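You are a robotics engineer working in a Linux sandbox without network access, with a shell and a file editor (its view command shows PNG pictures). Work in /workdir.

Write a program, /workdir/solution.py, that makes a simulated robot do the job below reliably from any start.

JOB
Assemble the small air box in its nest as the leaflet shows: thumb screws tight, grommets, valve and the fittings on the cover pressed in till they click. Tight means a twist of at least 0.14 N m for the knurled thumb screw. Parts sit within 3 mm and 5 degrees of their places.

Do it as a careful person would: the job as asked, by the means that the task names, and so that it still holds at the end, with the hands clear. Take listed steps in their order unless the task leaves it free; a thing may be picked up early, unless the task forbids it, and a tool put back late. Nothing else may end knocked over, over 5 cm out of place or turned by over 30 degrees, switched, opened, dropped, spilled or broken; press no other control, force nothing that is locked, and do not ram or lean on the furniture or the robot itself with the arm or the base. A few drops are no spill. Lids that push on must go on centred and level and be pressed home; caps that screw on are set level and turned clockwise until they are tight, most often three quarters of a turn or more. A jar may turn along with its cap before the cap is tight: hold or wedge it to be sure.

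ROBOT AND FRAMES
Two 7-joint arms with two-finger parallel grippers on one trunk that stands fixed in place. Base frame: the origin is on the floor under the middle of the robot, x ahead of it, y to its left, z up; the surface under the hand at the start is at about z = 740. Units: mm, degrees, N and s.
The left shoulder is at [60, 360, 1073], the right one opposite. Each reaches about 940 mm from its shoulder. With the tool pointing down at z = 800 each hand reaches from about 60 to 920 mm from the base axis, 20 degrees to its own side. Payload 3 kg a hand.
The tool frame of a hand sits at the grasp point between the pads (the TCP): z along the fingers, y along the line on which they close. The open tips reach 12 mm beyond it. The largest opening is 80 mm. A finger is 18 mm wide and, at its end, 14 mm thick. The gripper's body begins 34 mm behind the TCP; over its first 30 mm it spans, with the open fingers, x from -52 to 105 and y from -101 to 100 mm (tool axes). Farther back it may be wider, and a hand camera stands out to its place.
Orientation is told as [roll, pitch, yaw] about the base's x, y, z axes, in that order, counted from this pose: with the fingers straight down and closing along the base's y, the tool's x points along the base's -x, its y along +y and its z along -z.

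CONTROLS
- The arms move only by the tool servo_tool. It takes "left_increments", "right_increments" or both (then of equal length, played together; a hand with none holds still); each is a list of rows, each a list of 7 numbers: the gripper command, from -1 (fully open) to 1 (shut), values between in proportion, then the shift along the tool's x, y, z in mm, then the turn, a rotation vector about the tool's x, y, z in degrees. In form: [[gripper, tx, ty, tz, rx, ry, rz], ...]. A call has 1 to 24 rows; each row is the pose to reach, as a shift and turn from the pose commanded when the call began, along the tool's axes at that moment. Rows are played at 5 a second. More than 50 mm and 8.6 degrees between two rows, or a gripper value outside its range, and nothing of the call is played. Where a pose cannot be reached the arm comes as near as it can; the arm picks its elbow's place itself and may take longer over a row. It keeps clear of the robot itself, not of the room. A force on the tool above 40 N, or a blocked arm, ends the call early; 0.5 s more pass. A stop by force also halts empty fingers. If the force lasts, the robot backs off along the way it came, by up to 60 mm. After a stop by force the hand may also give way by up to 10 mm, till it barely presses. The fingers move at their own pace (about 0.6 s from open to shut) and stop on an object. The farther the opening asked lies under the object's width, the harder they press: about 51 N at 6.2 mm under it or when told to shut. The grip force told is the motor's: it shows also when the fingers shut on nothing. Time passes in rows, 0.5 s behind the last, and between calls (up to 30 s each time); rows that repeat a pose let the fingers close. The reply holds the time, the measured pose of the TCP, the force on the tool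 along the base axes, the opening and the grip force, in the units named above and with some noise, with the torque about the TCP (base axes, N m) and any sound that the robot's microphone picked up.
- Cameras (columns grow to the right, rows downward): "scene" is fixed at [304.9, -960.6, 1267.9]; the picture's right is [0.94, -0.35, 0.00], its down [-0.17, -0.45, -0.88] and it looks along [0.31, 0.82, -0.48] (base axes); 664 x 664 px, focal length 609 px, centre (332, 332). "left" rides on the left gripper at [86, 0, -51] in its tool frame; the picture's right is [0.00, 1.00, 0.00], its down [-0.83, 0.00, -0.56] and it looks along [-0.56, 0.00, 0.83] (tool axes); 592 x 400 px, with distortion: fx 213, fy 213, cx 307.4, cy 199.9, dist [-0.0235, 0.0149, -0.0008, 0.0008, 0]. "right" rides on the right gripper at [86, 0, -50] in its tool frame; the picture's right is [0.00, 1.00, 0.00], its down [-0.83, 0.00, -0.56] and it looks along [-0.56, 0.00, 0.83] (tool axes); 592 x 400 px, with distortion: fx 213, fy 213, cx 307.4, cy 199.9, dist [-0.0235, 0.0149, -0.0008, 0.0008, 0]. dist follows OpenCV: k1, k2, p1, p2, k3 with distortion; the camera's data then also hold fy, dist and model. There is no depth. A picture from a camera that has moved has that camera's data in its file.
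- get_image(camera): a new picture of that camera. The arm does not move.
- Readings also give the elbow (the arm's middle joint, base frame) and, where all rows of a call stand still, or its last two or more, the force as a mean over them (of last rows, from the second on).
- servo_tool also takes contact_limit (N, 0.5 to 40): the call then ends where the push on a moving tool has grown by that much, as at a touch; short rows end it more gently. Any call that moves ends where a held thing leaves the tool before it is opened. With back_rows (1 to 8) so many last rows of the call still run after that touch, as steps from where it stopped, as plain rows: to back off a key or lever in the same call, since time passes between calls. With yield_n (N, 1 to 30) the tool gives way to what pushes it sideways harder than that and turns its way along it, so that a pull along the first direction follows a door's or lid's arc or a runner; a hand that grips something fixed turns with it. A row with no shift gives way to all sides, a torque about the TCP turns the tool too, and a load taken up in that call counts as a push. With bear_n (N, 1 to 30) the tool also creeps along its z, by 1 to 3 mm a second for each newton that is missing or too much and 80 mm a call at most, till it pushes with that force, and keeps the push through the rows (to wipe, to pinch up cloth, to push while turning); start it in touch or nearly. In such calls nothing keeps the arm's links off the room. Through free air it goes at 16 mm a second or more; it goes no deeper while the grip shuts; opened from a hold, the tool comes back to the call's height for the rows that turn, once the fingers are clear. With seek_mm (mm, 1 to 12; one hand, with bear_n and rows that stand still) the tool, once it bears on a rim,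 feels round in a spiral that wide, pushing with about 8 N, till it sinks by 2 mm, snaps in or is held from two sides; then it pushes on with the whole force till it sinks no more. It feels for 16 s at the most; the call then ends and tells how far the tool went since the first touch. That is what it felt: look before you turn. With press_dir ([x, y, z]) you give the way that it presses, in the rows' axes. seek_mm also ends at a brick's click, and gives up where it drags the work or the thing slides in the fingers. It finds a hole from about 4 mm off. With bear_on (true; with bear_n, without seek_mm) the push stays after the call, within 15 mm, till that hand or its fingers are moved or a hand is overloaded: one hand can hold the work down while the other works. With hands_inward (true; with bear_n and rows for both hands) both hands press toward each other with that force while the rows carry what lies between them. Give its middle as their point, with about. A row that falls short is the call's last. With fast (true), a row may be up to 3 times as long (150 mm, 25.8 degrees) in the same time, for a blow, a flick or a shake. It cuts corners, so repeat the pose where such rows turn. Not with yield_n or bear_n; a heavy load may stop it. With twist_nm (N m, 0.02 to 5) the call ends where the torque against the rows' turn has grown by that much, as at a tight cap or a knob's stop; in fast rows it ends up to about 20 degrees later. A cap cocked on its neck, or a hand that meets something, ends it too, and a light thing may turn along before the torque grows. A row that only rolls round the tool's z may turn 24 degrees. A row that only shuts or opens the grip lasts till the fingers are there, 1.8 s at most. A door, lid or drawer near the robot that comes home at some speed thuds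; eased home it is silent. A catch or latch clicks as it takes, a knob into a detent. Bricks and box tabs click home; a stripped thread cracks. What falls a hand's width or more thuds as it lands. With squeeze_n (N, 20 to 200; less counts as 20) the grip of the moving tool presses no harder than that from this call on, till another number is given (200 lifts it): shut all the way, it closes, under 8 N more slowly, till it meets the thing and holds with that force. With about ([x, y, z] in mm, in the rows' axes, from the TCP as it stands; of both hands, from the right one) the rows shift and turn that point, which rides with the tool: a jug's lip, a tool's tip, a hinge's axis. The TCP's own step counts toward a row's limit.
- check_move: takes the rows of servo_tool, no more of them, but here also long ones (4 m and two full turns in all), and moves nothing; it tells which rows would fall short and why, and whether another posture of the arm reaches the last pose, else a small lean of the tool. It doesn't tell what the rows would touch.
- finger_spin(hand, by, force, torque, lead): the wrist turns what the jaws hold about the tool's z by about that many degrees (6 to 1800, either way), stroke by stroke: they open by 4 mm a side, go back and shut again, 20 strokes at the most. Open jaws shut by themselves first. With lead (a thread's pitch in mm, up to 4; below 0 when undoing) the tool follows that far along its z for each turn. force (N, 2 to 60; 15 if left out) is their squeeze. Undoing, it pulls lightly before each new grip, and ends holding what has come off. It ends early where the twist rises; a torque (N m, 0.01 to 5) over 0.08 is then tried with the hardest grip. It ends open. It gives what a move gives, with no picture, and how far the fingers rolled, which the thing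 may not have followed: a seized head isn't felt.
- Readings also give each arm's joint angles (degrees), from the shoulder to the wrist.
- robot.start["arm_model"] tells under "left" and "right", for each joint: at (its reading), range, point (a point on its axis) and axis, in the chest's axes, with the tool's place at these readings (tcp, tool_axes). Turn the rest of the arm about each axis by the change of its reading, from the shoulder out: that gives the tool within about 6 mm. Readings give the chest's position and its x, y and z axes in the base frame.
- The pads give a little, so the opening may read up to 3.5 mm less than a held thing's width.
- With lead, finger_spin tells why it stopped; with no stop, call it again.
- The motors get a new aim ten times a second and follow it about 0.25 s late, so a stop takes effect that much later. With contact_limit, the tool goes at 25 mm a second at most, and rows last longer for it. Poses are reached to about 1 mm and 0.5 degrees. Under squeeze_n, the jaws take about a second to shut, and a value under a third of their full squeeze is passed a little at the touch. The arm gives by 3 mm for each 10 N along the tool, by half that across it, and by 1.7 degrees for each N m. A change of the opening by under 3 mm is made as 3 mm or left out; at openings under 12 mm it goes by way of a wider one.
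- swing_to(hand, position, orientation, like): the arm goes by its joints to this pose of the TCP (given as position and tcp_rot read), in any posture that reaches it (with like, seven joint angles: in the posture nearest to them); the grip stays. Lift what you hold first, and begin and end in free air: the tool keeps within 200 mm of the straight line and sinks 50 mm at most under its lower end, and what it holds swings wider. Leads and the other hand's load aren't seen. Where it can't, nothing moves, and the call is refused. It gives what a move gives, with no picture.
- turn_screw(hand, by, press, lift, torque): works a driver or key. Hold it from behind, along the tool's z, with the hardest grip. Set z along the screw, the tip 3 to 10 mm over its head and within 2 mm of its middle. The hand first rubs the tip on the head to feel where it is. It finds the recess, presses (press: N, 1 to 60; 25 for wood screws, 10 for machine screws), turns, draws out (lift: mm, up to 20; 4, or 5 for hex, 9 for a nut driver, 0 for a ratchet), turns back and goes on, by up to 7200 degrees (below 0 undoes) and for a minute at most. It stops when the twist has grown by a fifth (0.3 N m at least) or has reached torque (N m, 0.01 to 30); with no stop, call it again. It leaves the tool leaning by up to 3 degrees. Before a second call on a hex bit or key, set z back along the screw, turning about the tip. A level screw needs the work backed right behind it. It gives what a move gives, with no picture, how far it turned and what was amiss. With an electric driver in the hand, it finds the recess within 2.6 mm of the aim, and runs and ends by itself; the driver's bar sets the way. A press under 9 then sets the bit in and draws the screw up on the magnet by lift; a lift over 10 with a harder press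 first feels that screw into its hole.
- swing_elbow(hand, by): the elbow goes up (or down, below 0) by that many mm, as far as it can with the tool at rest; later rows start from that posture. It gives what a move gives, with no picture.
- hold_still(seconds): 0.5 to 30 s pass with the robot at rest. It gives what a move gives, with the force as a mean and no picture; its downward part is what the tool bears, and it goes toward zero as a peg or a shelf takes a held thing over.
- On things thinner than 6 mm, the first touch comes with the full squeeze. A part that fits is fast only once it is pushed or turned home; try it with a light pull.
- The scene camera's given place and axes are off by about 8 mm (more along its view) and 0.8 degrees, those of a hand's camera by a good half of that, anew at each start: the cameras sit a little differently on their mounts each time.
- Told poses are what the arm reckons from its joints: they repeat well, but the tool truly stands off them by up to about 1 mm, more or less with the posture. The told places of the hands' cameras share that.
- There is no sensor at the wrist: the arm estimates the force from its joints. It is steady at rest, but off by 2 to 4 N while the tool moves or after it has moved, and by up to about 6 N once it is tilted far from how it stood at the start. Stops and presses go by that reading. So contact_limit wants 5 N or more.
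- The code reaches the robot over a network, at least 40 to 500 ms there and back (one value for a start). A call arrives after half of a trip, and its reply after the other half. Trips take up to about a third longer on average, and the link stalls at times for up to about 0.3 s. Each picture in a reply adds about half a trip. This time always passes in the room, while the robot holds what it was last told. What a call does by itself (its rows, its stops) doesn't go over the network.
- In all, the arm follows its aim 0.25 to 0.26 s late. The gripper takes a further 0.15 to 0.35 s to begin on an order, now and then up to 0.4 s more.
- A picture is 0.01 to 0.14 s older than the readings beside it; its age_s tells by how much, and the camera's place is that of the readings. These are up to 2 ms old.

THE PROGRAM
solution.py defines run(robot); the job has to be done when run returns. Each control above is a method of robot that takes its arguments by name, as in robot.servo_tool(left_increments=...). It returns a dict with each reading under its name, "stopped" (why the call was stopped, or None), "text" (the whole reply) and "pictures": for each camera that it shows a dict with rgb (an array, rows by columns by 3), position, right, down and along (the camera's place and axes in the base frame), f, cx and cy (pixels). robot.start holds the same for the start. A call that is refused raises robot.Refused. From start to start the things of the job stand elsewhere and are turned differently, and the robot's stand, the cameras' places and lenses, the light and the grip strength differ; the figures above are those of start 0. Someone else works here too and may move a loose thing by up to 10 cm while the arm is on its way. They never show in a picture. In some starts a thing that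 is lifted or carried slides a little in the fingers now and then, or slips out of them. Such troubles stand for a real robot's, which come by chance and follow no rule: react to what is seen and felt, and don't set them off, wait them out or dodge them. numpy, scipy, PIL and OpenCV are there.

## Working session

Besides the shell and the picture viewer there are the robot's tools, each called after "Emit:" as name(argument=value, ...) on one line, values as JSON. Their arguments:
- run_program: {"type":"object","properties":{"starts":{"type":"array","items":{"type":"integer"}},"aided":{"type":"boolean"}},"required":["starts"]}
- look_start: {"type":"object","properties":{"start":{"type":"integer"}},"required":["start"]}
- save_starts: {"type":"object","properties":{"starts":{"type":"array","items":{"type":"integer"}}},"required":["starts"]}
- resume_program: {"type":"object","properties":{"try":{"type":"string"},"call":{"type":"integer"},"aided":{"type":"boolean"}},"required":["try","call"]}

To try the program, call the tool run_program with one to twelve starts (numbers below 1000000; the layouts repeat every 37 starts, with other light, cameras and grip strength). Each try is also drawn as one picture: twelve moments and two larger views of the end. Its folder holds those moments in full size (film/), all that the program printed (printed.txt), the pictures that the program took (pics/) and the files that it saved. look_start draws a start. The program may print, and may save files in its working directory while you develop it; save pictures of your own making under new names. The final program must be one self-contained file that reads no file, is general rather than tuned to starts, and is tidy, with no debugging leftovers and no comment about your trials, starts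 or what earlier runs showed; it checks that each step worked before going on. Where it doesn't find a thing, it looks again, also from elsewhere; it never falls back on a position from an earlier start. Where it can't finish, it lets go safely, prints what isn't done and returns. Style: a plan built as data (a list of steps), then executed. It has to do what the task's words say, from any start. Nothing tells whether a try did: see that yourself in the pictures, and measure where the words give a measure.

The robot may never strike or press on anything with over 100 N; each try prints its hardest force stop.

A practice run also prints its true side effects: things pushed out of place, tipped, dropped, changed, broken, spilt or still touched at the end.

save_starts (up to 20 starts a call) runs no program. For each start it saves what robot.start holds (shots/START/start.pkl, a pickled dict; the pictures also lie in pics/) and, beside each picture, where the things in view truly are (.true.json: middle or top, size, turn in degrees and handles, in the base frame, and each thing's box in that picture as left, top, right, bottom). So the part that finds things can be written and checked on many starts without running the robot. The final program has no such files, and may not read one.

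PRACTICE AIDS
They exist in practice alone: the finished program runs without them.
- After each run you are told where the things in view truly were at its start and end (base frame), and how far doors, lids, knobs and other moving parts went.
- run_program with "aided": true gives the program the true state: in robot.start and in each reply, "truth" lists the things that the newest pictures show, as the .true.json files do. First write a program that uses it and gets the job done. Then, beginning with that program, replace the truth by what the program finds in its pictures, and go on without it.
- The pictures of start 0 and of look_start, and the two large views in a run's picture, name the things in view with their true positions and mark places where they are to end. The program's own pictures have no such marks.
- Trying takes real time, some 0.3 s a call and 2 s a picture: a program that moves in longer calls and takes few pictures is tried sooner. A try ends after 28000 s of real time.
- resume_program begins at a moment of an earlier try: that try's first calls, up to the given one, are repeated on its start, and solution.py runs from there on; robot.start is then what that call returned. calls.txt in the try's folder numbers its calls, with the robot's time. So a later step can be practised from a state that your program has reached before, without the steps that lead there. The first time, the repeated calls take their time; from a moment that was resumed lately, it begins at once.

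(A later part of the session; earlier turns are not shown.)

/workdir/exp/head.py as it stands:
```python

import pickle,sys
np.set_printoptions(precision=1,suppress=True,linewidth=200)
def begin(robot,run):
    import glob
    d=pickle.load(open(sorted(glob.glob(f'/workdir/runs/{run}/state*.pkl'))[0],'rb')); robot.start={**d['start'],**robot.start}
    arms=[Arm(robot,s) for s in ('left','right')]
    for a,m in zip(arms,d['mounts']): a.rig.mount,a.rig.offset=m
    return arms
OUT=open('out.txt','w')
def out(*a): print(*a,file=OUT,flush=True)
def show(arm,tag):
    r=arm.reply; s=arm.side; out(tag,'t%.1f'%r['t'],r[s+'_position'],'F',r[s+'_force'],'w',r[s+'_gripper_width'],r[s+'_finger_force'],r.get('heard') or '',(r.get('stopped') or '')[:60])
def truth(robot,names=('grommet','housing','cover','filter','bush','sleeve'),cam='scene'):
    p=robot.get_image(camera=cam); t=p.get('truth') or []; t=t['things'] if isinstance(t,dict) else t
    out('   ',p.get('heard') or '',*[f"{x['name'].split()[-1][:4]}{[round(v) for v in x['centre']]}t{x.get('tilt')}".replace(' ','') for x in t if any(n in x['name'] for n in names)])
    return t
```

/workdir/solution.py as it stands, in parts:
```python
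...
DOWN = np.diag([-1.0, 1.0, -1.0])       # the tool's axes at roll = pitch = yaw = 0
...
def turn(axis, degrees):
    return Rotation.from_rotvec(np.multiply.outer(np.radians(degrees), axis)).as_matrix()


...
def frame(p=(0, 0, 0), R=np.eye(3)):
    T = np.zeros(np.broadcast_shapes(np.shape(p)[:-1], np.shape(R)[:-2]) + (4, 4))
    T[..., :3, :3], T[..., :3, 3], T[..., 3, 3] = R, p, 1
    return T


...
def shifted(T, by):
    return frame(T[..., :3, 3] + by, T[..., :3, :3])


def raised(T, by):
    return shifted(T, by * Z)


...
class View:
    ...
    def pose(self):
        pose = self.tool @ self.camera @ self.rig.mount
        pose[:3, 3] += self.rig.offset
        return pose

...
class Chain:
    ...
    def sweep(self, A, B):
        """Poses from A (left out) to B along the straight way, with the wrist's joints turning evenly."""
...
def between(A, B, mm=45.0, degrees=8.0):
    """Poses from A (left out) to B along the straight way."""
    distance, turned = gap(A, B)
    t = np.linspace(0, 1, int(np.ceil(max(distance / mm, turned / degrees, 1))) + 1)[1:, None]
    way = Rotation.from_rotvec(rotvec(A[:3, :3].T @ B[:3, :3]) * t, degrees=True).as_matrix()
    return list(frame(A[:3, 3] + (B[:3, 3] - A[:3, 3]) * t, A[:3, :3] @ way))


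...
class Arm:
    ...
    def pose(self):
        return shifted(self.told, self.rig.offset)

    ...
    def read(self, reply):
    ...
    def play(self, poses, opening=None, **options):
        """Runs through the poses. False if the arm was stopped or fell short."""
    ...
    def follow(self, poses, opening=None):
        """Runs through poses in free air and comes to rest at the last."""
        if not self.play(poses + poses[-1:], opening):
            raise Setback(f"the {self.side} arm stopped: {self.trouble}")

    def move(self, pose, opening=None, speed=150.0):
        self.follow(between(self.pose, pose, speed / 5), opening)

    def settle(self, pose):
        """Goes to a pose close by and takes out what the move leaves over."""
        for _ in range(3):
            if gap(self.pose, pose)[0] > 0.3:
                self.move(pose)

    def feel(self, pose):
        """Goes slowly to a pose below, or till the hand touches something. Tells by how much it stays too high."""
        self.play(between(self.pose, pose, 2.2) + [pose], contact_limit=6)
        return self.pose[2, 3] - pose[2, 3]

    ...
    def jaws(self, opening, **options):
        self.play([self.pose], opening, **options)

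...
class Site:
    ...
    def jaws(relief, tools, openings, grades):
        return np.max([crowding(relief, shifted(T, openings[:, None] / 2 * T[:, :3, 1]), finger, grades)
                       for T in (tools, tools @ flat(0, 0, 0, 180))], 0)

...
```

```bash
cd /workdir && cut -c1-260 runs/035_start77/out.txt
```

```text
     elem[612,101,802]t0 cove[610,101,851]t1 bush[644,-18,771]t0 bush[576,-18,771]t0 grom[576,-18,766]t0 grom[644,-18,766]t0 hous[611,100,775]t0
{'name': 'small filter element', 'centre': [612.0, 101.0, 802.0], 'size': [186.0, 126.0, 36.0], 'yaw': -90.0, 'tilt': 0, 'foot_top_z': [784.0, 820.0]}
['small filter element', 'small air box cover', 'brass bush', 'brass bush', 'flow straightener', 'mounting grommet', 'mounting grommet', 'knurled thumb screw', 'knurled thumb screw', 'knurled thumb screw', 'knurled thumb screw', 'blanking bung', 'air temperatu
0 feel t1197.6 [610.1, 55.3, 856.7] F [0.4, 0.9, 1.0] w 45.7 39.7  stopped in row 8 (left hand): the force on the tool changed 
     elem[611,101,802]t0 cove[610,101,832]t0 bush[644,-18,771]t0 bush[576,-18,771]t0 grom[576,-18,766]t0 grom[644,-18,766]t0 hous[611,100,775]t0
1 feel t1203.2 [609.6, 55.2, 858.8] F [-0.5, -0.9, 1.4] w 45.7 39.9  stopped in row 7 (left hand): the force on the tool changed 
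     elem[611,101,802]t0 cove[610,101,835]t2 bush[644,-18,771]t0 bush[576,-18,771]t0 grom[576,-18,766]t0 grom[644,-18,766]t0 hous[611,100,775]t0
2 feel t1209.1 [610.1, 54.8, 856.4] F [0.4, -0.8, 1.3] w 45.7 41.3  stopped in row 8 (left hand): the force on the tool changed 
     elem[611,101,802]t0 cove[610,101,832]t0 bush[644,-18,771]t0 bush[576,-18,771]t0 grom[576,-18,766]t0 grom[644,-18,766]t0 hous[611,100,775]t0
3 feel t1215.1 [610.6, 54.4, 856.5] F [0.6, 0.1, 0.9] w 45.7 40.0  stopped in row 8 (left hand): the force on the tool changed 
     elem[611,101,802]t0 cove[610,100,832]t0 bush[644,-18,771]t0 bush[576,-18,771]t0 grom[576,-18,766]t0 grom[644,-18,766]t0 hous[611,100,775]t0
4 feel t1221.2 [610.5, 53.9, 856.3] F [-0.4, -0.1, 1.5] w 45.7 39.8  stopped in row 8 (left hand): the force on the tool changed 
     elem[611,101,802]t0 cove[610,100,832]t0 bush[644,-18,771]t0 bush[576,-18,771]t0 grom[576,-18,766]t0 grom[644,-18,766]t0 hous[611,100,775]t0
5 feel t1227.3 [611.6, 55.2, 855.8] F [0.3, 0.0, -0.2] w 45.7 39.6  stopped in row 8 (left hand): the force on the tool changed 
     elem[610,101,802]t0 cove[610,101,833]t0 bush[644,-18,771]t0 bush[575,-18,771]t0 grom[576,-18,766]t0 grom[644,-18,766]t0 hous[610,100,775]t0
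6 feel t1233.2 [610.0, 55.6, 854.5] F [1.3, 0.2, 1.5] w 45.7 40.5  
     elem[610,101,802]t0 cove[609,102,832]t0 bush[644,-18,771]t0 bush[575,-18,771]t0 grom[576,-18,766]t0 grom[644,-18,766]t0 hous[610,100,775]t0
7 feel t1239.1 [609.8, 55.1, 854.2] F [1.5, -0.9, 3.6] w 45.7 39.6  
     elem[610,101,802]t0 cove[609,101,832]t0 bush[644,-18,771]t0 bush[575,-18,771]t0 grom[576,-18,766]t0 grom[644,-18,766]t0 hous[610,100,775]t0
8 feel t1244.7 [610.0, 54.9, 854.5] F [0.1, -0.3, 2.0] w 45.7 39.8  
     elem[609,101,802]t0 cove[609,101,832]t0 bush[644,-18,771]t0 bush[575,-18,771]t0 grom[575,-18,766]t0 grom[643,-18,766]t0 hous[610,100,775]t0
9 feel t1250.5 [609.9, 54.8, 854.3] F [0.6, -1.0, 1.3] w 45.7 39.7  
     elem[609,101,802]t0 cove[609,101,832]t0 bush[644,-18,771]t0 bush[575,-18,771]t0 grom[575,-18,766]t0 grom[643,-18,766]t0 hous[610,100,775]t0
10 feel t1256.5 [611.0, 54.6, 854.5] F [0.4, 0.9, 1.5] w 45.7 40.1  
     elem[609,101,802]t0 cove[609,100,832]t0 bush[644,-18,771]t0 bush[575,-18,771]t0 grom[575,-18,766]t0 grom[643,-18,766]t0 hous[610,100,775]t0
11 feel t1262.4 [610.1, 55.4, 854.6] F [0.6, 0.2, 1.0] w 45.7 39.5  
     elem[609,101,802]t0 cove[609,101,832]t0 bush[644,-18,771]t0 bush[575,-18,771]t0 grom[575,-18,766]t0 grom[643,-18,766]t0 hous[610,100,775]t0
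12 feel t1268.1 [611.2, 55.4, 854.5] F [0.5, 0.7, 1.4] w 45.7 40.0  
     elem[609,101,802]t0 cove[610,101,832]t0 bush[644,-18,771]t0 bush[575,-18,771]t0 grom[575,-18,766]t0 grom[643,-18,766]t0 hous[610,100,775]t0
13 feel t1273.9 [610.7, 54.8, 854.5] F [0.2, -1.3, 0.2] w 45.7 40.3  
     elem[610,101,802]t0 cove[610,101,832]t0 bush[644,-18,771]t0 bush[575,-18,771]t0 grom[575,-18,766]t0 grom[643,-18,766]t0 hous[610,100,775]t0
14 feel t1279.8 [609.6, 55.5, 854.6] F [0.6, -0.2, 0.7] w 45.7 39.8  
     elem[609,101,802]t0 cove[609,102,832]t0 bush[644,-18,771]t0 bush[575,-18,771]t0 grom[575,-18,766]t0 grom[643,-18,766]t0 hous[610,100,775]t0
15 feel t1285.6 [611.1, 54.3, 854.4] F [1.7, 0.4, 0.3] w 45.7 40.0  
     elem[609,101,802]t0 cove[610,100,832]t0 bush[644,-18,771]t0 bush[575,-18,771]t0 grom[575,-18,766]t0 grom[643,-18,766]t0 hous[610,100,775]t0
16 feel t1291.6 [610.4, 55.4, 854.6] F [0.0, -0.9, 0.9] w 45.7 40.0  
     elem[609,101,802]t0 cove[609,101,832]t0 bush[644,-18,771]t0 bush[575,-18,771]t0 grom[575,-18,766]t0 grom[643,-18,766]t0 hous[610,100,775]t0
17 feel t1297.3 [610.8, 55.6, 854.5] F [0.5, -0.6, -0.7] w 45.7 39.8  
     elem[609,101,802]t0 cove[609,101,832]t0 bush[644,-18,771]t0 bush[575,-18,771]t0 grom[575,-18,766]t0 grom[643,-18,766]t0 hous[610,100,775]t0
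18 feel t1303.2 [609.5, 55.4, 854.4] F [0.8, -0.2, 1.0] w 45.7 39.8  
     elem[609,101,802]t0 cove[608,101,832]t0 bush[644,-18,771]t0 bush[575,-18,771]t0 grom[575,-18,766]t0 grom[643,-18,766]t0 hous[610,100,775]t0
19 feel t1309.1 [610.3, 54.3, 854.4] F [0.2, -0.9, 1.7] w 45.7 40.1  
     elem[609,101,802]t0 cove[609,100,832]t0 bush[644,-18,771]t0 bush[575,-18,771]t0 grom[575,-18,766]t0 grom[643,-18,766]t0 hous[610,100,775]t0
20 feel t1314.9 [610.6, 55.6, 854.2] F [0.1, -0.2, 1.5] w 45.7 40.2  
     elem[609,101,802]t0 cove[609,101,832]t0 bush[644,-18,771]t0 bush[575,-18,771]t0 grom[575,-18,766]t0 grom[643,-18,766]t0 hous[610,100,775]t0
21 feel t1320.9 [610.8, 54.6, 854.2] F [-0.8, 0.1, 1.0] w 45.7 40.0  
     elem[609,101,802]t0 cove[610,100,832]t0 bush[644,-18,771]t0 bush[575,-18,771]t0 grom[575,-18,766]t0 grom[643,-18,766]t0 hous[610,100,775]t0
22 feel t1326.8 [611.0, 55.1, 854.4] F [1.5, -0.7, 1.0] w 45.7 39.8  
     elem[610,101,802]t0 cove[610,101,833]t0 bush[644,-18,771]t0 bush[575,-18,771]t0 grom[575,-18,766]t0 grom[643,-18,766]t0 hous[610,100,775]t0
23 feel t1332.5 [610.3, 54.9, 854.5] F [0.5, 0.2, -0.1] w 45.7 40.0  
     elem[610,101,802]t0 cove[609,101,832]t0 bush[644,-18,771]t0 bush[575,-18,771]t0 grom[575,-18,766]t0 grom[643,-18,766]t0 hous[610,100,775]t0
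```

```bash
cd /workdir && cat src/[1-8]*.py exp/head.py > solution.py; cat >> solution.py <<'EOF'
def run(robot):
    L,R=begin(robot,'032_start77'); L.asked=0
    top=L.pose
    rng=np.random.default_rng(1)
    up=raised(top,868-top[2,3])
    for step in (4,4,4,8,8,8,14,14,14):
        L.move(up,speed=70)
        L.play(between(up,raised(up,-14),step)+[raised(up,-14)]); show(L,f'{step} down')
        truth(robot)
    low=raised(up,-13)
    for amp in (2,3,4,5,6):
        for ax in (X,Y):
            L.move(low)
            L.play([shifted(low,amp*ax*s) for s in (1,-1)*8]+[low,low]); show(L,f'shake {amp} {ax}')
            truth(robot)
EOF
```

```text
(no output)
```

Emit:
resume_program(try="032_start77", call=666, aided=true)

```text
start 77: the program ran to its end; ended at 1283 s after 57 calls; force stops 0; side effects: ab cover is still touched; picture: runs/036_start77/film.png
truly, at the start (base frame, mm): water baffle middle [747.0, -132.0, 753.0], turned 0.0 degrees; support grid middle [876.0, 432.0, 744.0], turned 82.0 degrees; small filter element middle [539.0, 350.0, 758.0], turned -92.0 degrees; small air box cover middle [445.0, -274.0, 769.0], turned 71.0 degrees; brass bush middle [714.0, -87.0, 752.0], turned 27.0 degrees; brass bush middle [730.0, -50.0, 755.0], turned -165.0 degrees; brass bush middle [723.0, 1.0, 755.0], turned 88.0 degrees; flow straightener middle [786.0, -278.0, 766.0], turned -38.0 degrees; mounting grommet middle [497.0, 148.0, 749.0], turned 83.0 degrees; mounting grommet middle [734.0, 357.0, 749.0], turned 44.0 degrees; mounting grommet middle [855.0, 340.0, 749.0], turned -180.0 degrees; knurled thumb screw middle [803.0, 259.0, 748.0], turned 24.0 degrees; knurled thumb screw middle [798.0, 124.0, 765.0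], turned -90.0 degrees; knurled thumb screw middle [905.0, -169.0, 748.0], turned -40.0 degrees; knurled thumb screw middle [798.0, 28.0, 765.0], turned -90.0 degrees; drain valve middle [748.0, 458.0, 749.0], turned 96.0 degrees
truly, at the end (base frame, mm): small filter element middle [611.0, 100.0, 802.0], turned -90.0 degrees; small air box cover middle [611.0, 101.0, 835.0], turned -90.0 degrees; brass bush middle [608.0, 263.0, 750.0], turned 146.0 degrees; brass bush middle [644.0, -19.0, 771.0], turned -139.0 degrees; brass bush middle [575.0, -19.0, 771.0], turned 31.0 degrees; flow straightener middle [786.0, -278.0, 766.0], turned -38.0 degrees; mounting grommet middle [612.0, 268.0, 750.0], turned 141.0 degrees; mounting grommet middle [575.0, -18.0, 766.0], turned -22.0 degrees; mounting grommet middle [643.0, -19.0, 766.0], turned -21.0 degrees; knurled thumb screw middle [803.0, 259.0, 748.0], turned 24.0 degrees; knurled thumb screw middle [798.0, 124.0, 765.0], turned -90.0 degrees; knurled thumb screw middle [905.0, -169.0, 748.0], turned -40.0 degrees; knurled thumb screw middle [798.0, 28.0, 765.0], turned -90.0 degrees; blanking bung middle [795.0, -56.0, 750.0], turned -103.0 degrees; air temperature sensor middle [786.0, -98.0, 755.0], turned -90.0 degrees; breather elbow middle [795.0, -146.0, 759.0], turned -90.0 degrees
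```

```bash
cd /workdir && cut -c1-260 runs/036_start77/out.txt
```

```text
4 down t1196.4 [610.6, 54.6, 856.7] F [-0.5, 0.1, 5.6] w 45.7 39.7  
     elem[611,101,802]t0 cove[610,100,832]t0 bush[644,-18,771]t0 bush[576,-18,771]t0 grom[576,-18,766]t0 grom[644,-18,766]t0 hous[611,100,775]t0
4 down t1199.9 [610.5, 54.3, 856.4] F [-0.6, 0.0, 4.2] w 45.7 40.3  
     elem[611,101,802]t0 cove[610,100,832]t0 bush[644,-18,771]t0 bush[576,-18,771]t0 grom[576,-18,766]t0 grom[644,-18,766]t0 hous[611,100,775]t0
4 down t1203.4 [611.0, 54.6, 856.4] F [-0.4, 0.7, 5.7] w 45.7 40.0  
     elem[611,101,802]t0 cove[611,100,832]t0 bush[644,-18,771]t0 bush[576,-18,771]t0 grom[576,-18,766]t0 grom[644,-18,766]t0 hous[611,100,775]t0
8 down t1206.5 [610.8, 54.5, 856.3] F [1.2, 0.1, 4.5] w 45.7 39.6  
     elem[610,101,802]t0 cove[611,101,832]t0 bush[644,-18,771]t0 bush[576,-18,771]t0 grom[576,-18,766]t0 grom[644,-18,766]t0 hous[611,100,775]t0
8 down t1209.6 [610.3, 54.7, 856.3] F [0.7, -1.6, 4.3] w 45.7 39.9  
     elem[610,101,802]t0 cove[610,101,832]t0 bush[644,-18,771]t0 bush[576,-18,771]t0 grom[576,-18,766]t0 grom[644,-18,766]t0 hous[611,100,775]t0
8 down t1212.7 [609.5, 54.4, 856.2] F [0.3, 0.0, 2.7] w 45.7 39.6  
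     elem[610,101,802]t0 cove[610,100,832]t0 bush[644,-18,771]t0 bush[576,-18,771]t0 grom[576,-18,766]t0 grom[644,-18,766]t0 hous[611,100,775]t0
14 down t1215.6 [610.7, 54.9, 855.8] F [1.3, -0.7, 3.3] w 45.7 40.1  
     elem[610,101,802]t0 cove[610,101,832]t0 bush[644,-18,771]t0 bush[576,-18,771]t0 grom[576,-18,766]t0 grom[644,-18,766]t0 hous[611,100,775]t0
14 down t1218.5 [610.2, 55.6, 854.1] F [1.4, -1.2, -0.6] w 46.1 40.7  
     elem[610,101,802]t0 cove[610,101,835]t2 bush[608,263,750]t94 bush[645,-18,771]t0 bush[577,-18,771]t0 grom[612,268,750]t90 grom[576,-18,766]t0 grom[644,-18,766]t0
14 down t1221.4 [610.7, 54.5, 854.1] F [0.4, 0.1, 0.7] w 46.1 39.6  
     elem[610,101,802]t0 cove[611,100,835]t1 bush[608,263,750]t94 bush[645,-18,771]t0 bush[577,-18,771]t0 grom[612,268,750]t90 grom[576,-18,766]t0 grom[644,-18,766]t0
shake 2 [1. 0. 0.] t1227.5 [609.7, 55.3, 855.2] F [0.1, 0.5, -0.4] w 46.1 40.1  
     elem[609,101,802]t0 cove[610,101,836]t1 bush[608,263,750]t94 bush[645,-18,771]t0 bush[577,-18,771]t0 grom[612,268,750]t90 grom[576,-18,766]t0 grom[644,-18,766]t0
shake 2 [0. 1. 0.] t1233.5 [610.0, 54.6, 854.8] F [1.2, -1.0, -0.4] w 46.1 40.5  
     elem[610,100,802]t0 cove[610,101,836]t1 bush[608,263,750]t94 bush[645,-18,771]t0 bush[576,-18,771]t0 grom[612,268,750]t90 grom[576,-18,766]t0 grom[644,-18,766]t0
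shake 3 [1. 0. 0.] t1239.6 [610.8, 55.4, 855.4] F [-0.1, -0.8, 0.6] w 46.1 40.0  
     elem[609,101,802]t0 cove[611,101,837]t1 bush[608,263,750]t94 bush[644,-18,771]t0 bush[576,-18,771]t0 grom[612,268,750]t90 grom[575,-18,766]t0 grom[643,-18,766]t0
shake 3 [0. 1. 0.] t1245.7 [610.6, 55.2, 855.1] F [0.8, 0.6, 0.6] w 46.1 39.2  
     elem[610,100,802]t0 cove[611,101,836]t1 bush[608,263,750]t94 bush[644,-18,771]t0 bush[576,-18,771]t0 grom[612,268,750]t90 grom[575,-18,766]t0 grom[643,-18,766]t0
shake 4 [1. 0. 0.] t1251.8 [610.1, 54.8, 854.6] F [0.4, -0.7, -0.1] w 46.1 39.7  
     elem[609,101,802]t0 cove[610,101,836]t1 bush[608,263,750]t94 bush[644,-18,771]t0 bush[576,-18,771]t0 grom[612,268,750]t90 grom[575,-18,766]t0 grom[643,-18,766]t0
shake 4 [0. 1. 0.] t1257.9 [610.3, 55.0, 854.8] F [0.7, -0.9, -0.7] w 46.1 40.0  
     elem[610,100,802]t0 cove[610,101,835]t1 bush[608,263,750]t94 bush[644,-18,771]t0 bush[576,-18,771]t0 grom[612,268,750]t90 grom[575,-18,766]t0 grom[643,-18,766]t0
shake 5 [1. 0. 0.] t1263.9 [609.8, 55.2, 855.3] F [0.1, -0.6, -0.5] w 46.1 39.6  
     elem[608,101,802]t0 cove[609,101,836]t2 bush[608,263,750]t94 bush[644,-18,771]t0 bush[576,-18,771]t0 grom[612,268,750]t90 grom[575,-18,766]t0 grom[643,-18,766]t0
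shake 5 [0. 1. 0.] t1270.0 [610.5, 54.9, 854.5] F [1.6, -1.0, -0.7] w 46.1 39.9  
     elem[609,100,802]t0 cove[610,101,835]t2 bush[608,263,750]t94 bush[644,-19,771]t0 bush[576,-19,771]t0 grom[612,268,750]t90 grom[575,-18,766]t0 grom[643,-19,766]t0
shake 6 [1. 0. 0.] t1276.1 [609.4, 54.9, 855.1] F [0.7, -0.5, -0.6] w 46.1 39.9  
     elem[609,101,802]t0 cove[609,101,836]t1 bush[608,263,750]t94 bush[644,-18,771]t0 bush[575,-18,771]t0 grom[612,268,750]t90 grom[575,-18,766]t0 grom[643,-18,766]t0
shake 6 [0. 1. 0.] t1282.1 [610.3, 55.0, 854.6] F [0.7, -0.8, -0.3] w 46.1 39.7  
     elem[611,100,802]t0 cove[611,101,835]t0 bush[608,263,750]t94 bush[644,-19,771]t0 bush[575,-19,771]t0 grom[612,268,750]t90 grom[575,-18,766]t0 grom[643,-19,766]t0
```

```bash
cd /workdir && sed -n 930,946p runs/032_start105/calls.txt | cut -c1-300; sed -n 360,385p runs/032_start105/log.txt | cut -c1-200; grep -n "STEP 1[89]\|STEP 2[0-9]\|seat \[" runs/032_start105/log.txt runs/032_start110/log.txt runs/032_start74/log.txt runs/032_start83/log.txt runs/032_start90/log.txt | grep -A1 -B3 "STEP 19" | cut -c1-150
```

```text
930 1782.3 s servo_tool
931 1783.5 s servo_tool
932 1784.8 s servo_tool
933 1786.2 s servo_tool
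934 1787.4 s servo_tool
935 1789.2 s servo_tool
936 1790.5 s servo_tool
937 1791.8 s servo_tool
938 1793.0 s servo_tool
939 1794.3 s servo_tool
940 1796.3 s servo_tool
941 1797.6 s servo_tool
942 1799.0 s servo_tool
943 1800.5 s servo_tool
944 1802.1 s swing_elbow
945 1803.7 s swing_elbow
946 1808.3 s servo_tool
[897 1721s] STEP 19 fit_part screw try 1 cpu 101
[904 1737s]   measured screw[ 667.6 -238.1  747.9] t75 s0.51 local [188.6  57.1   7.9] moved 0.6 0 (was s0.52)
[904 1737s]   way R w21/35 u8y109-d67y120 t0 (0.1/1.5)
[906 1740s]       swing_elbow
[907 1742s]       swing_elbow
[913 1756s]     feel 0.2 z757.8 xy[-0.1 -0.4] 
[914 1758s]     grip True w20.7/21.3 gf41.0
[916 1760s]     load [-0.7  0.   0.2] [-0.2 -1.3  0.4] s0.57 w20.7 gf41.0
[916 1760s]   insert
[919 1766s]     load [-0.7  0.1  0.8] [ 0.2  0.5 -0.3] s0.46 w20.7 gf41.1
[919 1766s]     sighted cover [ 0.6 -0.3 -0.3] -0.3 s0.68 n1
[923 1771s]     load [-0.8  0.   0.5] [ 0.1 -1.8 -0.3] s0.56 w20.7 gf41.0
[923 1771s]     sighted cover [ 0.7 -0.6 -0.1] -0.3 s0.69 n1
[930 1782s]     feel 8.7 z853.5 xy[ 0. -0.] touch
[935 1789s]     feel 8.7 z853.5 xy[-0.2  0.4] touch
[940 1796s]     feel -0.2 z844.6 xy[-0.1 -0.3] 
[941 1796s]      heard pop
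[942 1798s]      heard pop
[942 1799s]   released at [69.6 77.1 65.6] tilt 0.3
[942 1799s] STEP 2 press grommet try 2 cpu 103
[942 1799s] STEP 4 press grommet try 2 cpu 103
[942 1799s] STEP 6 press grommet try 2 cpu 103
[942 1799s] STEP 8 press bush try 2 cpu 103
[944 1800s]       swing_elbow
[945 1802s]       swing_elbow
[947 1812s]     feel -0.2 z791.3 xy[-0.3  0.7] 
runs/032_start105/log.txt:349:[850 1643s]   seat [0.1 0.3 0.4] tilt 0.0 yaw 0.26
runs/032_start105/log.txt:355:[874 1681s]   seat [ 0.1 -0.   0.7] tilt 0.1 yaw -0.37
runs/032_start105/log.txt:359:[896 1719s]   seat [-0.6  0.1  0.4] tilt 0.1 yaw 0.25
runs/032_start105/log.txt:360:[897 1721s] STEP 19 fit_part screw try 1 cpu 101
runs/032_start110/log.txt:178:[452 729s]   seat [-0.2  0.6  0.1] tilt 0.2 yaw 0.04
--
runs/032_start110/log.txt:271:[680 1108s]   seat [0.2 0.3 0. ] tilt 0.2 yaw 0.33
runs/032_start110/log.txt:272:[681 1109s] STEP 18 fit_part cover try 1 cpu 66
runs/032_start110/log.txt:288:[717 1170s]   seat [-0.3  0.4  0.2] tilt 0.0 yaw 0.11
runs/032_start110/log.txt:289:[718 1172s] STEP 19 fit_part screw try 1 cpu 68
runs/032_start110/log.txt:304:[753 1232s] STEP 20 run_down screw try 1 cpu 71
--
runs/032_start74/log.txt:293:[708 1296s] STEP 18 fit_part cover try 1 cpu 67
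runs/032_start74/log.txt:319:[779 1430s]   seat [-0.2  0.5  0.1] tilt 0.1 yaw 0.17
runs/032_start74/log.txt:324:[802 1468s]   seat [-0.1 -0.3  0.6] tilt 0.2 yaw -0.11
runs/032_start74/log.txt:325:[803 1469s] STEP 19 fit_part screw try 1 cpu 72
runs/032_start74/log.txt:342:[842 1531s] STEP 20 run_down screw try 1 cpu 74
--
runs/032_start83/log.txt:278:[694 1170s]   seat [0.1 0.1 0.2] tilt 0.1 yaw -0.08
runs/032_start83/log.txt:279:[695 1171s] STEP 18 fit_part cover try 1 cpu 77
runs/032_start83/log.txt:293:[733 1230s]   seat [-0.5 -0.1 -0. ] tilt 0.2 yaw -0.03
runs/032_start83/log.txt:294:[734 1231s] STEP 19 fit_part screw try 1 cpu 79
runs/032_start83/log.txt:309:[768 1288s] STEP 20 run_down screw try 1 cpu 82
--
runs/032_start90/log.txt:373:[1042 1739s]   seat [-1.1  0.9  0.2] tilt 0.1 yaw -0.12
runs/032_start90/log.txt:379:[1067 1778s]   seat [ 0.2 -0.2  0.3] tilt 0.1 yaw 0.31
runs/032_start90/log.txt:385:[1089 1815s]   seat [-0.1  0.1  0.2] tilt 0.1 yaw -0.05
runs/032_start90/log.txt:386:[1090 1816s] STEP 19 fit_part screw try 1 cpu 109
runs/032_start90/log.txt:405:[1135 1882s] STEP 20 run_down screw try 1 cpu 111
```

```bash
cd /workdir && cat >> exp/head.py <<'EOF'
def seis(robot,tag='',cam='scene',names=('grommet','housing','cover','bush','screw')):
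    p=robot.get_image(camera=cam); t=p.get('truth') or []; t=t['things'] if isinstance(t,dict) else t
    h=[w for w in ('pop','snap','thud','click') if w in str(p.get('heard'))+p.get('text','')[:0]]
    out('   ',tag,*h,*[f"{x['name'].split()[-1][:2]}{x['centre'][0]:.0f},{x['centre'][1]:.0f},{x['centre'][2]:.0f}t{x.get('tilt')}y{x['yaw']:.0f}" for x in t if any(n in x['name'] for n in names) and ('screw' not in x['name'] or x['centre'][2]>790)])
    return p
EOF
cat src/[1-8]*.py exp/head.py > solution.py; cat >> solution.py <<'EOF'
def run(robot):
    L,R=begin(robot,'032_start105'); R.asked=0
    top=R.pose
    p=seis(robot,'start'); out(list(p), p['text'][:300])
    for z in (852,850,849,848,847,846,845,844.5):
        R.feel(raised(top,z-top[2,3])); show(R,f'feel {z}')
        seis(robot)
    R.read(robot.hold_still(seconds=2)); show(R,'still'); seis(robot)
    R.jaws(35); show(R,'open'); seis(robot)
    R.read(robot.hold_still(seconds=2)); show(R,'still'); seis(robot)
EOF
```

```text
(no output)
```

Emit:
resume_program(try="032_start105", call=939, aided=true)

```text
start 105: the program ran to its end; ended at 1819 s after 23 calls; force stops 0; side effects: none; picture: runs/037_start105/film.png
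truly, at the start (base frame, mm): water baffle middle [914.0, -357.0, 751.0], turned 104.0 degrees; support grid middle [710.0, 233.0, 744.0], turned -96.0 degrees; small filter element middle [522.0, 251.0, 758.0], turned 56.0 degrees; small air box cover middle [507.0, -397.0, 769.0], turned 164.0 degrees; brass bush middle [752.0, -74.0, 755.0], turned -90.0 degrees; brass bush middle [470.0, -83.0, 752.0], turned 95.0 degrees; brass bush middle [722.0, -256.0, 752.0], turned 52.0 degrees; flow straightener middle [690.0, -329.0, 753.0], turned 121.0 degrees; mounting grommet middle [801.0, 243.0, 749.0], turned 0.0 degrees; mounting grommet middle [717.0, 316.0, 758.0], turned -15.0 degrees; mounting grommet middle [795.0, 134.0, 749.0], turned 16.0 degrees; knurled thumb screw middle [667.0, -238.0, 748.0], turned -71.0 degrees; knurled thumb screw middle [711.0, -125.0, 751.0], turned -100.0 degrees; knurled thumb screw middle [818.0, 187.0, 751.0], turned -34.0 degrees; knurled thumb screw middle [709.0, -383.0, 751.0], turned -112.0 degrees; drain valve middle [745.0, 184.0, 748.0], turned -80.0 degrees
truly, at the end (base frame, mm): water baffle middle [609.0, -32.0, 762.0], turned -90.0 degrees; support grid middle [610.0, -51.0, 779.0], turned 90.0 degrees; small filter element middle [610.0, -50.0, 802.0], turned 90.0 degrees; small air box cover middle [611.0, -51.0, 832.0], turned -90.0 degrees; brass bush middle [644.0, -169.0, 771.0], turned 0.0 degrees; brass bush middle [577.0, -169.0, 771.0], turned -11.0 degrees; brass bush middle [576.0, 67.0, 771.0], turned 97.0 degrees; flow straightener middle [690.0, -329.0, 753.0], turned 121.0 degrees; mounting grommet middle [576.0, -169.0, 766.0], turned 37.0 degrees; mounting grommet middle [576.0,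 67.0, 766.0], turned -157.0 degrees; mounting grommet middle [644.0, -169.0, 766.0], turned -22.0 degrees; knurled thumb screw middle [687.0, -121.0, 824.0], turned -57.0 degrees; knurled thumb screw middle [711.0, -125.0, 751.0], turned -100.0 degrees; knurled thumb screw middle [818.0, 187.0, 751.0], turned -34.0 degrees; knurled thumb screw middle [709.0, -383.0, 751.0], turned -112.0 degrees; drain valve middle [588.0, 5.0, 761.0], turned -180.0 degrees
```

```bash
cd /workdir && cut -c1-400 runs/037_start105/out.txt
```

```text
    start co610,-50,832t0y-90 bu644,-169,771t0y0 bu576,-168,771t0y-10 bu576,67,771t0y97 gr576,-168,766t0y37 gr576,68,766t0y-157 gr644,-169,766t0y-22 sc688,-121,837t2y-60
['stopped', 'text', 'taken', 'truth', 'pictures'] taken
feel 852 t1796.4 [689.6, -123.7, 852.1] F [-4.4, 1.9, 2.7] w 20.7 40.9  
     co610,-50,832t0y-90 bu644,-169,771t0y0 bu576,-168,771t0y-10 bu576,67,771t0y97 gr576,-169,766t0y37 gr576,67,766t0y-157 gr644,-169,766t0y-22 sc688,-121,835t2y-60
feel 850 t1798.5 [690.0, -124.6, 849.8] F [-3.6, 1.2, 1.9] w 20.7 41.1  
     co611,-51,832t0y-90 bu644,-169,771t0y0 bu576,-168,771t0y-10 bu576,67,771t0y97 gr576,-169,766t0y37 gr576,67,766t0y-157 gr644,-169,766t0y-22 sc688,-122,832t2y-60
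feel 849 t1800.2 [689.5, -123.8, 848.9] F [-4.4, 1.1, 1.1] w 20.7 40.4  
     co611,-51,832t0y-90 bu644,-169,771t0y0 bu576,-168,771t0y-10 bu576,67,771t0y97 gr576,-169,766t0y37 gr576,67,766t0y-157 gr644,-169,766t0y-22 sc688,-121,831t2y-60
feel 848 t1802.1 [689.7, -123.7, 847.9] F [-5.3, 1.8, 2.1] w 20.7 41.8  
     co611,-51,832t0y-90 bu644,-169,771t0y0 bu576,-168,771t0y-10 bu576,67,771t0y97 gr576,-169,766t0y37 gr576,67,766t0y-157 gr644,-169,766t0y-22 sc688,-121,830t2y-60
feel 847 t1804.1 [690.5, -123.7, 846.4] F [-5.4, 1.2, 2.3] w 20.7 40.7  
     co611,-51,832t0y-90 bu644,-169,771t0y0 bu576,-168,771t0y-10 bu576,67,771t0y97 gr576,-169,766t0y37 gr576,67,766t0y-157 gr644,-169,766t0y-22 sc688,-121,829t2y-60
feel 846 t1806.0 [689.5, -124.0, 846.4] F [-4.6, 0.8, 1.5] w 20.7 40.9  
     co611,-51,832t0y-90 bu644,-169,771t0y0 bu576,-168,771t0y-10 bu576,67,771t0y97 gr576,-169,766t0y37 gr576,67,766t0y-157 gr644,-169,766t0y-22 sc687,-121,829t2y-60
feel 845 t1807.7 [689.5, -124.2, 844.8] F [-4.6, 0.8, 1.5] w 20.7 41.3  
     co611,-51,832t0y-90 bu644,-169,771t0y0 bu576,-168,771t0y-10 bu576,67,771t0y97 gr576,-169,766t0y37 gr576,67,766t0y-157 gr644,-169,766t0y-22 sc687,-121,827t2y-60
feel 844.5 t1809.5 [690.3, -123.7, 844.5] F [-4.3, 1.4, 2.5] w 20.7 40.6  
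     co611,-51,832t0y-90 bu644,-169,771t0y0 bu576,-168,771t0y-10 bu576,67,771t0y97 gr576,-169,766t0y37 gr576,67,766t0y-157 gr644,-169,766t0y-22 sc688,-121,827t2y-60
still t1813.0 [690.3, -123.7, 844.6] F [-4.4, 1.3, 2.5] w 20.7 41.2  
     co611,-51,832t0y-90 bu644,-169,771t0y0 bu576,-168,771t0y-10 bu576,67,771t0y97 gr576,-169,766t0y37 gr576,67,766t0y-157 gr644,-169,766t0y-22 sc688,-121,827t2y-60
open t1814.8 [690.4, -123.7, 844.6] F [-4.4, 1.4, 3.0] w 34.8 0.0  
     co611,-51,832t0y-90 bu644,-169,771t0y0 bu577,-169,771t0y-11 bu576,67,771t0y97 gr576,-169,766t0y37 gr576,67,766t0y-157 gr644,-169,766t0y-22 sc687,-121,824t0y-57
still t1818.2 [690.4, -123.7, 844.6] F [-4.4, 1.1, 2.9] w 34.8 0.0  
     co611,-51,832t0y-90 bu644,-169,771t0y0 bu577,-169,771t0y-11 bu576,67,771t0y97 gr576,-169,766t0y37 gr576,67,766t0y-157 gr644,-169,766t0y-22 sc687,-121,824t0y-57
```

```bash
cd /workdir && cat src/[1-8]*.py exp/head.py > solution.py; cat >> solution.py <<'EOF'
def things(p,name): 
    t=p['truth']; t=t['things'] if isinstance(t,dict) else t
    return [x for x in t if name in x['name']]
def run(robot):
    L,R=begin(robot,'032_start105'); R.asked=0
    top=R.pose
    R.feel(raised(top,844.8-top[2,3])); show(R,'feel'); 
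    R.read(robot.hold_still(seconds=1)); show(R,'still'); seis(robot)
    R.jaws(35); show(R,'open'); R.read(robot.hold_still(seconds=1)); show(R,'still'); p=seis(robot)
    R.move(raised(R.pose,60))
    c=np.array([s['centre'] for s in things(p,'screw') if s['centre'][2]>800][0])
    head=frame(c+(0,0,22.5),turn(Z,-30)@DOWN)
    R.follow(R.chain.sweep(R.pose,raised(head,60)),32); R.settle(raised(head,15)); R.feel(head); show(R,'head')
    rng=np.random.default_rng(0)
    for k in range(12):
        R.read(robot.finger_spin(hand='right',by=-400,force=15,lead=-0.8)); show(R,'unspin'); out(R.reply.get('fingers rolled')); seis(robot)
        if R.opening>25: R.jaws(0,squeeze_n=40)
        R.asked=0
        z=R.pose[2,3]; R.play(between(R.pose,raised(R.pose,8),2),contact_limit=10); show(R,'lift'); p=seis(robot)
        s=[s['centre'] for s in things(p,'screw') if s['centre'][2]>800][0]
        h=(3,2,1,4.5)[k%4]; d=np.r_[rng.uniform(-.7,.7,2),0]
        goal=shifted(raised(R.pose,824+h-s[2]),d)
        R.settle(shifted(R.pose,d)); R.feel(goal); show(R,f'== feel h{h} {d}'); R.read(robot.hold_still(seconds=1)); R.reply.get('heard') and show(R,'still'); seis(robot)
        R.jaws(32); show(R,'open'); R.read(robot.hold_still(seconds=1)); R.reply.get('heard') and show(R,'still'); seis(robot)
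        R.move(head)
EOF
```

```text
(no output)
```

Emit:
resume_program(try="032_start105", call=939, aided=true)

```text
start 105: the program crashed; ended at 1879 s after 28 calls; force stops 0; side effects: none; picture: runs/038_start105/film.png
truly, at the start (base frame, mm): water baffle middle [914.0, -357.0, 751.0], turned 104.0 degrees; support grid middle [710.0, 233.0, 744.0], turned -96.0 degrees; small filter element middle [522.0, 251.0, 758.0], turned 56.0 degrees; small air box cover middle [507.0, -397.0, 769.0], turned 164.0 degrees; brass bush middle [752.0, -74.0, 755.0], turned -90.0 degrees; brass bush middle [470.0, -83.0, 752.0], turned 95.0 degrees; brass bush middle [722.0, -256.0, 752.0], turned 52.0 degrees; flow straightener middle [690.0, -329.0, 753.0], turned 121.0 degrees; mounting grommet middle [801.0, 243.0, 749.0], turned 0.0 degrees; mounting grommet middle [717.0, 316.0, 758.0], turned -15.0 degrees; mounting grommet middle [795.0, 134.0, 749.0], turned 16.0 degrees; knurled thumb screw middle [667.0, -238.0, 748.0], turned -71.0 degrees; knurled thumb screw middle [711.0, -125.0, 751.0], turned -100.0 degrees; knurled thumb screw middle [818.0, 187.0, 751.0], turned -34.0 degrees; knurled thumb screw middle [709.0, -383.0, 751.0], turned -112.0 degrees; drain valve middle [745.0, 184.0, 748.0], turned -80.0 degrees
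truly, at the end (base frame, mm): small air box cover middle [610.0, -50.0, 832.0], turned -90.0 degrees; brass bush middle [576.0, 68.0, 771.0], turned 97.0 degrees; flow straightener middle [690.0, -329.0, 753.0], turned 121.0 degrees; mounting grommet middle [576.0, 68.0, 766.0], turned -157.0 degrees; knurled thumb screw middle [686.0, -120.0, 824.0], turned 60.0 degrees; knurled thumb screw middle [711.0, -125.0, 751.0], turned -100.0 degrees; knurled thumb screw middle [818.0, 187.0, 751.0], turned -34.0 degrees; knurled thumb screw middle [709.0, -383.0, 751.0], turned -112.0 degrees; blanking bung middle [747.0, 156.0, 749.0], turned -28.0 degrees; air temperature sensor middle [664.0, -466.0, 749.0], turned 143.0 degrees; breather elbow middle [918.0, -478.0, 748.0], turned 13.0 degrees; outlet dust cap middle [767.0, -512.0, 754.0], turned 31.0 degrees; small air box housing middle [609.0, -50.0, 775.0], turned -90.0 degrees; leaflet middle [942.0, -75.0, 873.0], turned -88.0 degrees
Traceback (most recent call last):
  File "solution.py", line 2069, in run
    R.move(head)
    ~~~~~~^^^^^^
  File "solution.py", line 795, in move
    self.follow(between(self.pose, pose, speed / 5), opening)
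    ~~~~~~~~~~~^^^^^^^^^^^^^^^^^^^^^^^^^^^^^^^^^^^^^^^^^^^^^^
  File "solution.py", line 792, in follow
    raise Setback(f"the {self.side} arm stopped: {self.trouble}")
<run_path>.Setback: the right arm stopped: right hand out of reach, approached as far as the arm can
```

```bash
cd /workdir && cut -c1-200 runs/038_start105/out.txt | sed 's/ gr[0-9,-]*,766t0y[-0-9]*//g'
```

```text
feel t1796.3 [689.4, -124.2, 844.7] F [-5.2, 2.3, 3.1] w 20.7 40.9  
still t1798.2 [689.4, -124.3, 844.8] F [-4.9, 2.2, 3.3] w 20.7 40.8  
     co611,-51,832t0y-90 bu644,-169,771t0y0 bu576,-168,771t0y-10 bu576,67,771t0y97 sc687,-121,827t2y-60 ho610,-51,775t0y-90
open t1800.2 [689.4, -124.3, 844.8] F [-4.9, 2.2, 3.7] w 34.8 0.1  
still t1802.1 [689.4, -124.3, 844.8] F [-5.1, 2.1, 3.6] w 34.8 0.2  
     co611,-51,832t0y-90 bu644,-169,771t0y0 bu576,-168,771t0y-10 bu576,67,771t0y97 sc687,-121,824t0y-59 ho610,-51,775t0y-90
head t1817.8 [686.0, -120.2, 846.0] F [-0.3, 1.9, 0.0] w 31.7 0.0  
unspin t1860.1 [685.6, -118.8, 848.0] F [-0.7, 0.9, 0.8] w 33.8 0.1  
-400.0
     co610,-51,832t0y-90 bu644,-169,771t0y0 bu576,-168,771t0y-10 bu576,67,771t0y97 sc687,-120,824t0y57 ho610,-50,775t0y-90
lift t1863.7 [685.3, -119.0, 856.4] F [-0.6, 2.5, -0.9] w 20.5 41.0  
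     co610,-51,832t0y-90 bu644,-169,771t0y0 bu576,-168,771t0y-10 bu576,67,771t0y97 sc687,-120,832t0y57 ho610,-50,775t0y-90
== feel h3 [ 0.2 -0.3  0. ] t1869.6 [685.1, -119.1, 851.5] F [-0.6, 1.4, 0.6] w 20.3 40.7  
     co610,-51,832t0y-90 bu644,-169,771t0y0 bu576,-168,771t0y-10 bu576,67,771t0y97 sc687,-120,828t0y57 ho610,-50,775t0y-90
open t1873.3 [685.1, -119.1, 851.6] F [-0.7, 1.0, 1.0] w 32.5 0.0  
     co610,-51,832t0y-90 bu644,-169,771t0y0 bu576,-168,771t0y-10 bu576,67,771t0y97 sc687,-120,824t0y57 ho610,-50,775t0y-90
```

```bash
cd /workdir && cat src/[1-8]*.py exp/head.py > solution.py; cat >> solution.py <<'EOF'
def run(robot):
    L,R=begin(robot,'032_start105'); R.asked=0
    show(R,'start'); out(robot.start['text'][:900])
    seis(robot); seis(robot)
    R.read(robot.hold_still(seconds=2)); show(R,'still'); seis(robot)
    R.jaws(35); show(R,'open'); seis(robot); R.read(robot.hold_still(seconds=1)); show(R,'still'); p=seis(robot)
EOF
```

```text
(no output)
```

Emit:
resume_program(try="032_start105", call=940, aided=true)

```text
start 105: the program ran to its end; ended at 1805 s after 8 calls; force stops 0; side effects: none; picture: runs/039_start105/film.png
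truly, at the start (base frame, mm): water baffle middle [914.0, -357.0, 751.0], turned 104.0 degrees; support grid middle [710.0, 233.0, 744.0], turned -96.0 degrees; small filter element middle [522.0, 251.0, 758.0], turned 56.0 degrees; small air box cover middle [507.0, -397.0, 769.0], turned 164.0 degrees; brass bush middle [752.0, -74.0, 755.0], turned -90.0 degrees; brass bush middle [470.0, -83.0, 752.0], turned 95.0 degrees; brass bush middle [722.0, -256.0, 752.0], turned 52.0 degrees; flow straightener middle [690.0, -329.0, 753.0], turned 121.0 degrees; mounting grommet middle [801.0, 243.0, 749.0], turned 0.0 degrees; mounting grommet middle [717.0, 316.0, 758.0], turned -15.0 degrees; mounting grommet middle [795.0, 134.0, 749.0], turned 16.0 degrees; knurled thumb screw middle [667.0, -238.0, 748.0], turned -71.0 degrees; knurled thumb screw middle [711.0, -125.0, 751.0], turned -100.0 degrees; knurled thumb screw middle [818.0, 187.0, 751.0], turned -34.0 degrees; knurled thumb screw middle [709.0, -383.0, 751.0], turned -112.0 degrees; drain valve middle [745.0, 184.0, 748.0], turned -80.0 degrees
truly, at the end (base frame, mm): small air box cover middle [610.0, -51.0, 832.0], turned -90.0 degrees; brass bush middle [644.0, -169.0, 771.0], turned -17.0 degrees; brass bush middle [577.0, -169.0, 771.0], turned 170.0 degrees; brass bush middle [579.0, 68.0, 782.0], turned -42.0 degrees; flow straightener middle [690.0, -329.0, 753.0], turned 121.0 degrees; mounting grommet middle [576.0, -169.0, 766.0], turned 37.0 degrees; mounting grommet middle [576.0, 67.0, 766.0], turned -157.0 degrees; mounting grommet middle [644.0, -169.0, 766.0], turned -22.0 degrees; knurled thumb screw middle [687.0, -121.0, 824.0], turned -43.0 degrees; knurled thumb screw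 middle [711.0, -125.0, 751.0], turned -100.0 degrees; knurled thumb screw middle [818.0, 187.0, 751.0], turned -34.0 degrees; knurled thumb screw middle [709.0, -383.0, 751.0], turned -112.0 degrees; blanking bung middle [747.0, 156.0, 749.0], turned -28.0 degrees; small air box housing middle [610.0, -51.0, 775.0], turned -90.0 degrees; leaflet middle [942.0, -75.0, 873.0], turned -88.0 degrees
```

```bash
cd /workdir && cut -c1-900 runs/039_start105/out.txt
```

```text
start t1796.3 [690.7, -123.9, 844.5] F [-5.2, 1.6, 2.1] w 20.7 41.3  
t: 1796.3
left_position: [360.0, 470.2, 1009.8]
left_tcp_rot: [0.1, -0.2, 0.0]
left_force: [-1.1, 0.0, 1.6]
left_ft_torque: [-0.06, -0.12, -0.01]
left_gripper_width: 80.0
left_finger_force: 0.1
left_joint angles: [20.2, -48.4, -41.3, 161.6, -33.7, 62.9, 6.7]
left_elbow: [-104.0, 478.0, 1328.9]
right_position: [690.7, -123.9, 844.5]
right_tcp_rot: [0.6, -64.7, 119.2]
right_force: [-5.2, 1.6, 2.1]
right_ft_torque: [0.05, -0.42, -0.19]
right_gripper_width: 20.7
right_finger_force: 41.3
right_joint angles: [-21.6, 66.9, 42.1, 74.5, 20.5, 76.9, -120.9]
right_elbow: [373.0, -425.0, 1141.0]
right joints allow a turn about the tool's z of: [250.0, -110.0]
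chest position: [0.1, 0.1, 1073.2]
chest axes: [[1.0, 0.0, 0.0], [0.0, 1.0, 0.0], [0.0, 0.0, 1.0]]
     co611,-51,832t0y-90 bu644,-169,771t0y0 bu576,-168,771t0y-10 bu576,67,771t0y97 gr576,-169,766t0y37 gr576,67,766t0y-157 gr644,-169,766t0y-22 sc688,-121,827t2y-60 ho610,-51,775t0y-90
     co611,-51,832t0y-90 bu644,-169,771t0y0 bu576,-168,771t0y-10 bu576,67,771t0y97 gr576,-169,766t0y37 gr576,67,766t0y-157 gr644,-169,766t0y-22 sc688,-121,827t2y-60 ho610,-51,775t0y-90
still t1800.2 [690.8, -124.0, 844.6] F [-5.1, 1.7, 2.2] w 20.7 41.8  
     co611,-51,832t0y-90 bu644,-169,771t0y0 bu576,-168,771t0y-10 bu576,67,771t0y97 gr576,-169,766t0y37 gr576,67,766t0y-157 gr644,-169,766t0y-22 sc688,-121,827t2y-60 ho610,-51,775t0y-90
open t1802.0 [690.8, -124.0, 844.6] F [-5.0, 1.4, 2.7] w 34.8 0.1  
     co610,-50,832t0y-90 bu643,-169,771t4y-23 bu576,-168,772t3y149 bu576,68,771t2y-48 gr575,-168,766t0y36 gr577,68,766t0y-157 gr643,-168,766t0y-22 sc687,-121,824t0y-44 ho610,-50,775t0y-90
still t1804.3 [690.7, -123.9, 844.6] F [-5.2, 1.7, 2.6] w 34.8 0.1  
     co610,-51,832t0y-90 bu644,-169,771t0y-17 bu577,-169,771t0y170 bu579,68,782t20y-42 gr576,-169,766t0y37 gr576,67,766t0y-157 gr644,-169,766t0y-22 sc687,-121,824t0y-43 ho610,-51,775t0y-90
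```

```bash
cd /workdir && cat >> exp/head.py <<'EOF'
def things(p,name): 
    t=p['truth']; t=t['things'] if isinstance(t,dict) else t
    return [x for x in t if name in x['name']]
class Seis:
    def __init__(s,robot): s.r=robot; s.b=None; s()
    def __call__(s):
        p=s.r.get_image(camera='scene'); b=[(np.array(x['centre']),x['yaw']) for x in things(p,'bush')]; old,s.b=s.b,b; s.p=p
        d=[] if old is None else [abs((y-min(old,key=lambda o:np.linalg.norm(o[0]-c))[1]+180)%360-180) if abs(c[2]-771)<2 else -1 for c,y in b]
        f=lambda n:' '.join(f"{x['centre'][0]:.0f},{x['centre'][1]:.0f},{x['centre'][2]:.0f}t{x.get('tilt')}" for x in things(p,n) if x['centre'][2]>770)
        return f"[{' '.join('%.0f'%v for v in d)}] sc {f('screw')} co {f('cover')} ho {f('housing')}"
EOF
cat src/[1-8]*.py exp/head.py > solution.py; cat >> solution.py <<'EOF'
def run(robot):
    L,R=begin(robot,'032_start105'); R.asked=0
    S=Seis(robot); rng=np.random.default_rng(0)
    R.settle(shifted(R.pose,(-.7,0,0)))
    ref=R.pose
    R.jaws(30); R.read(robot.hold_still(seconds=2)); out('first',S())
    low=raised(ref,-3)
    for k in range(30):
        R.settle(low); R.jaws(0,squeeze_n=40); g=S(); a=R.pose
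        R.play(between(a,raised(a,3.5),1.2)+[raised(a,3.5)],contact_limit=12); tr=R.trouble[:40]; u=S()
        r=(0,.5,1,1.5,2)[k%5]; d=r*turn(Z,rng.uniform(0,360))@X
        R.settle(shifted(raised(a,3.5),d)); m=S(); off=(R.pose-a)[:3,3]
        R.jaws(30); h=R.reply.get('heard'); R.read(robot.hold_still(seconds=2))
        out(k,'grip',g.split(']')[0],'lift',u.split(']')[0],tr,'| off',off,m,'| drop',S(),h or '',R.reply.get('heard') or '')
EOF
```

```text
(no output)
```

Emit:
resume_program(try="032_start105", call=940, aided=true)

```text
start 105: the program ran to its end; ended at 2311 s after 416 calls; force stops 0; side effects: none; picture: runs/040_start105/film.png
truly, at the start (base frame, mm): water baffle middle [914.0, -357.0, 751.0], turned 104.0 degrees; support grid middle [710.0, 233.0, 744.0], turned -96.0 degrees; small filter element middle [522.0, 251.0, 758.0], turned 56.0 degrees; small air box cover middle [507.0, -397.0, 769.0], turned 164.0 degrees; brass bush middle [752.0, -74.0, 755.0], turned -90.0 degrees; brass bush middle [470.0, -83.0, 752.0], turned 95.0 degrees; brass bush middle [722.0, -256.0, 752.0], turned 52.0 degrees; flow straightener middle [690.0, -329.0, 753.0], turned 121.0 degrees; mounting grommet middle [801.0, 243.0, 749.0], turned 0.0 degrees; mounting grommet middle [717.0, 316.0, 758.0], turned -15.0 degrees; mounting grommet middle [795.0, 134.0, 749.0], turned 16.0 degrees; knurled thumb screw middle [667.0, -238.0, 748.0], turned -71.0 degrees; knurled thumb screw middle [711.0, -125.0, 751.0], turned -100.0 degrees; knurled thumb screw middle [818.0, 187.0, 751.0], turned -34.0 degrees; knurled thumb screw middle [709.0, -383.0, 751.0], turned -112.0 degrees; drain valve middle [745.0, 184.0, 748.0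], turned -80.0 degrees
truly, at the end (base frame, mm): small air box cover middle [610.0, -51.0, 832.0], turned -90.0 degrees; brass bush middle [627.0, -193.0, 752.0], turned 26.0 degrees; brass bush middle [577.0, 68.0, 771.0], turned -125.0 degrees; flow straightener middle [690.0, -329.0, 753.0], turned 121.0 degrees; mounting grommet middle [576.0, -169.0, 766.0], turned 37.0 degrees; mounting grommet middle [576.0, 67.0, 766.0], turned -157.0 degrees; knurled thumb screw middle [687.0, -121.0, 824.0], turned -18.0 degrees; knurled thumb screw middle [711.0, -125.0, 751.0], turned -100.0 degrees; knurled thumb screw middle [818.0, 187.0, 751.0], turned -34.0 degrees; knurled thumb screw middle [709.0, -383.0, 751.0], turned -112.0 degrees; blanking bung middle [747.0, 156.0, 749.0], turned -28.0 degrees; small air box housing middle [610.0, -51.0, 775.0], turned -90.0 degrees; leaflet middle [942.0, -75.0, 873.0], turned -88.0 degrees
```

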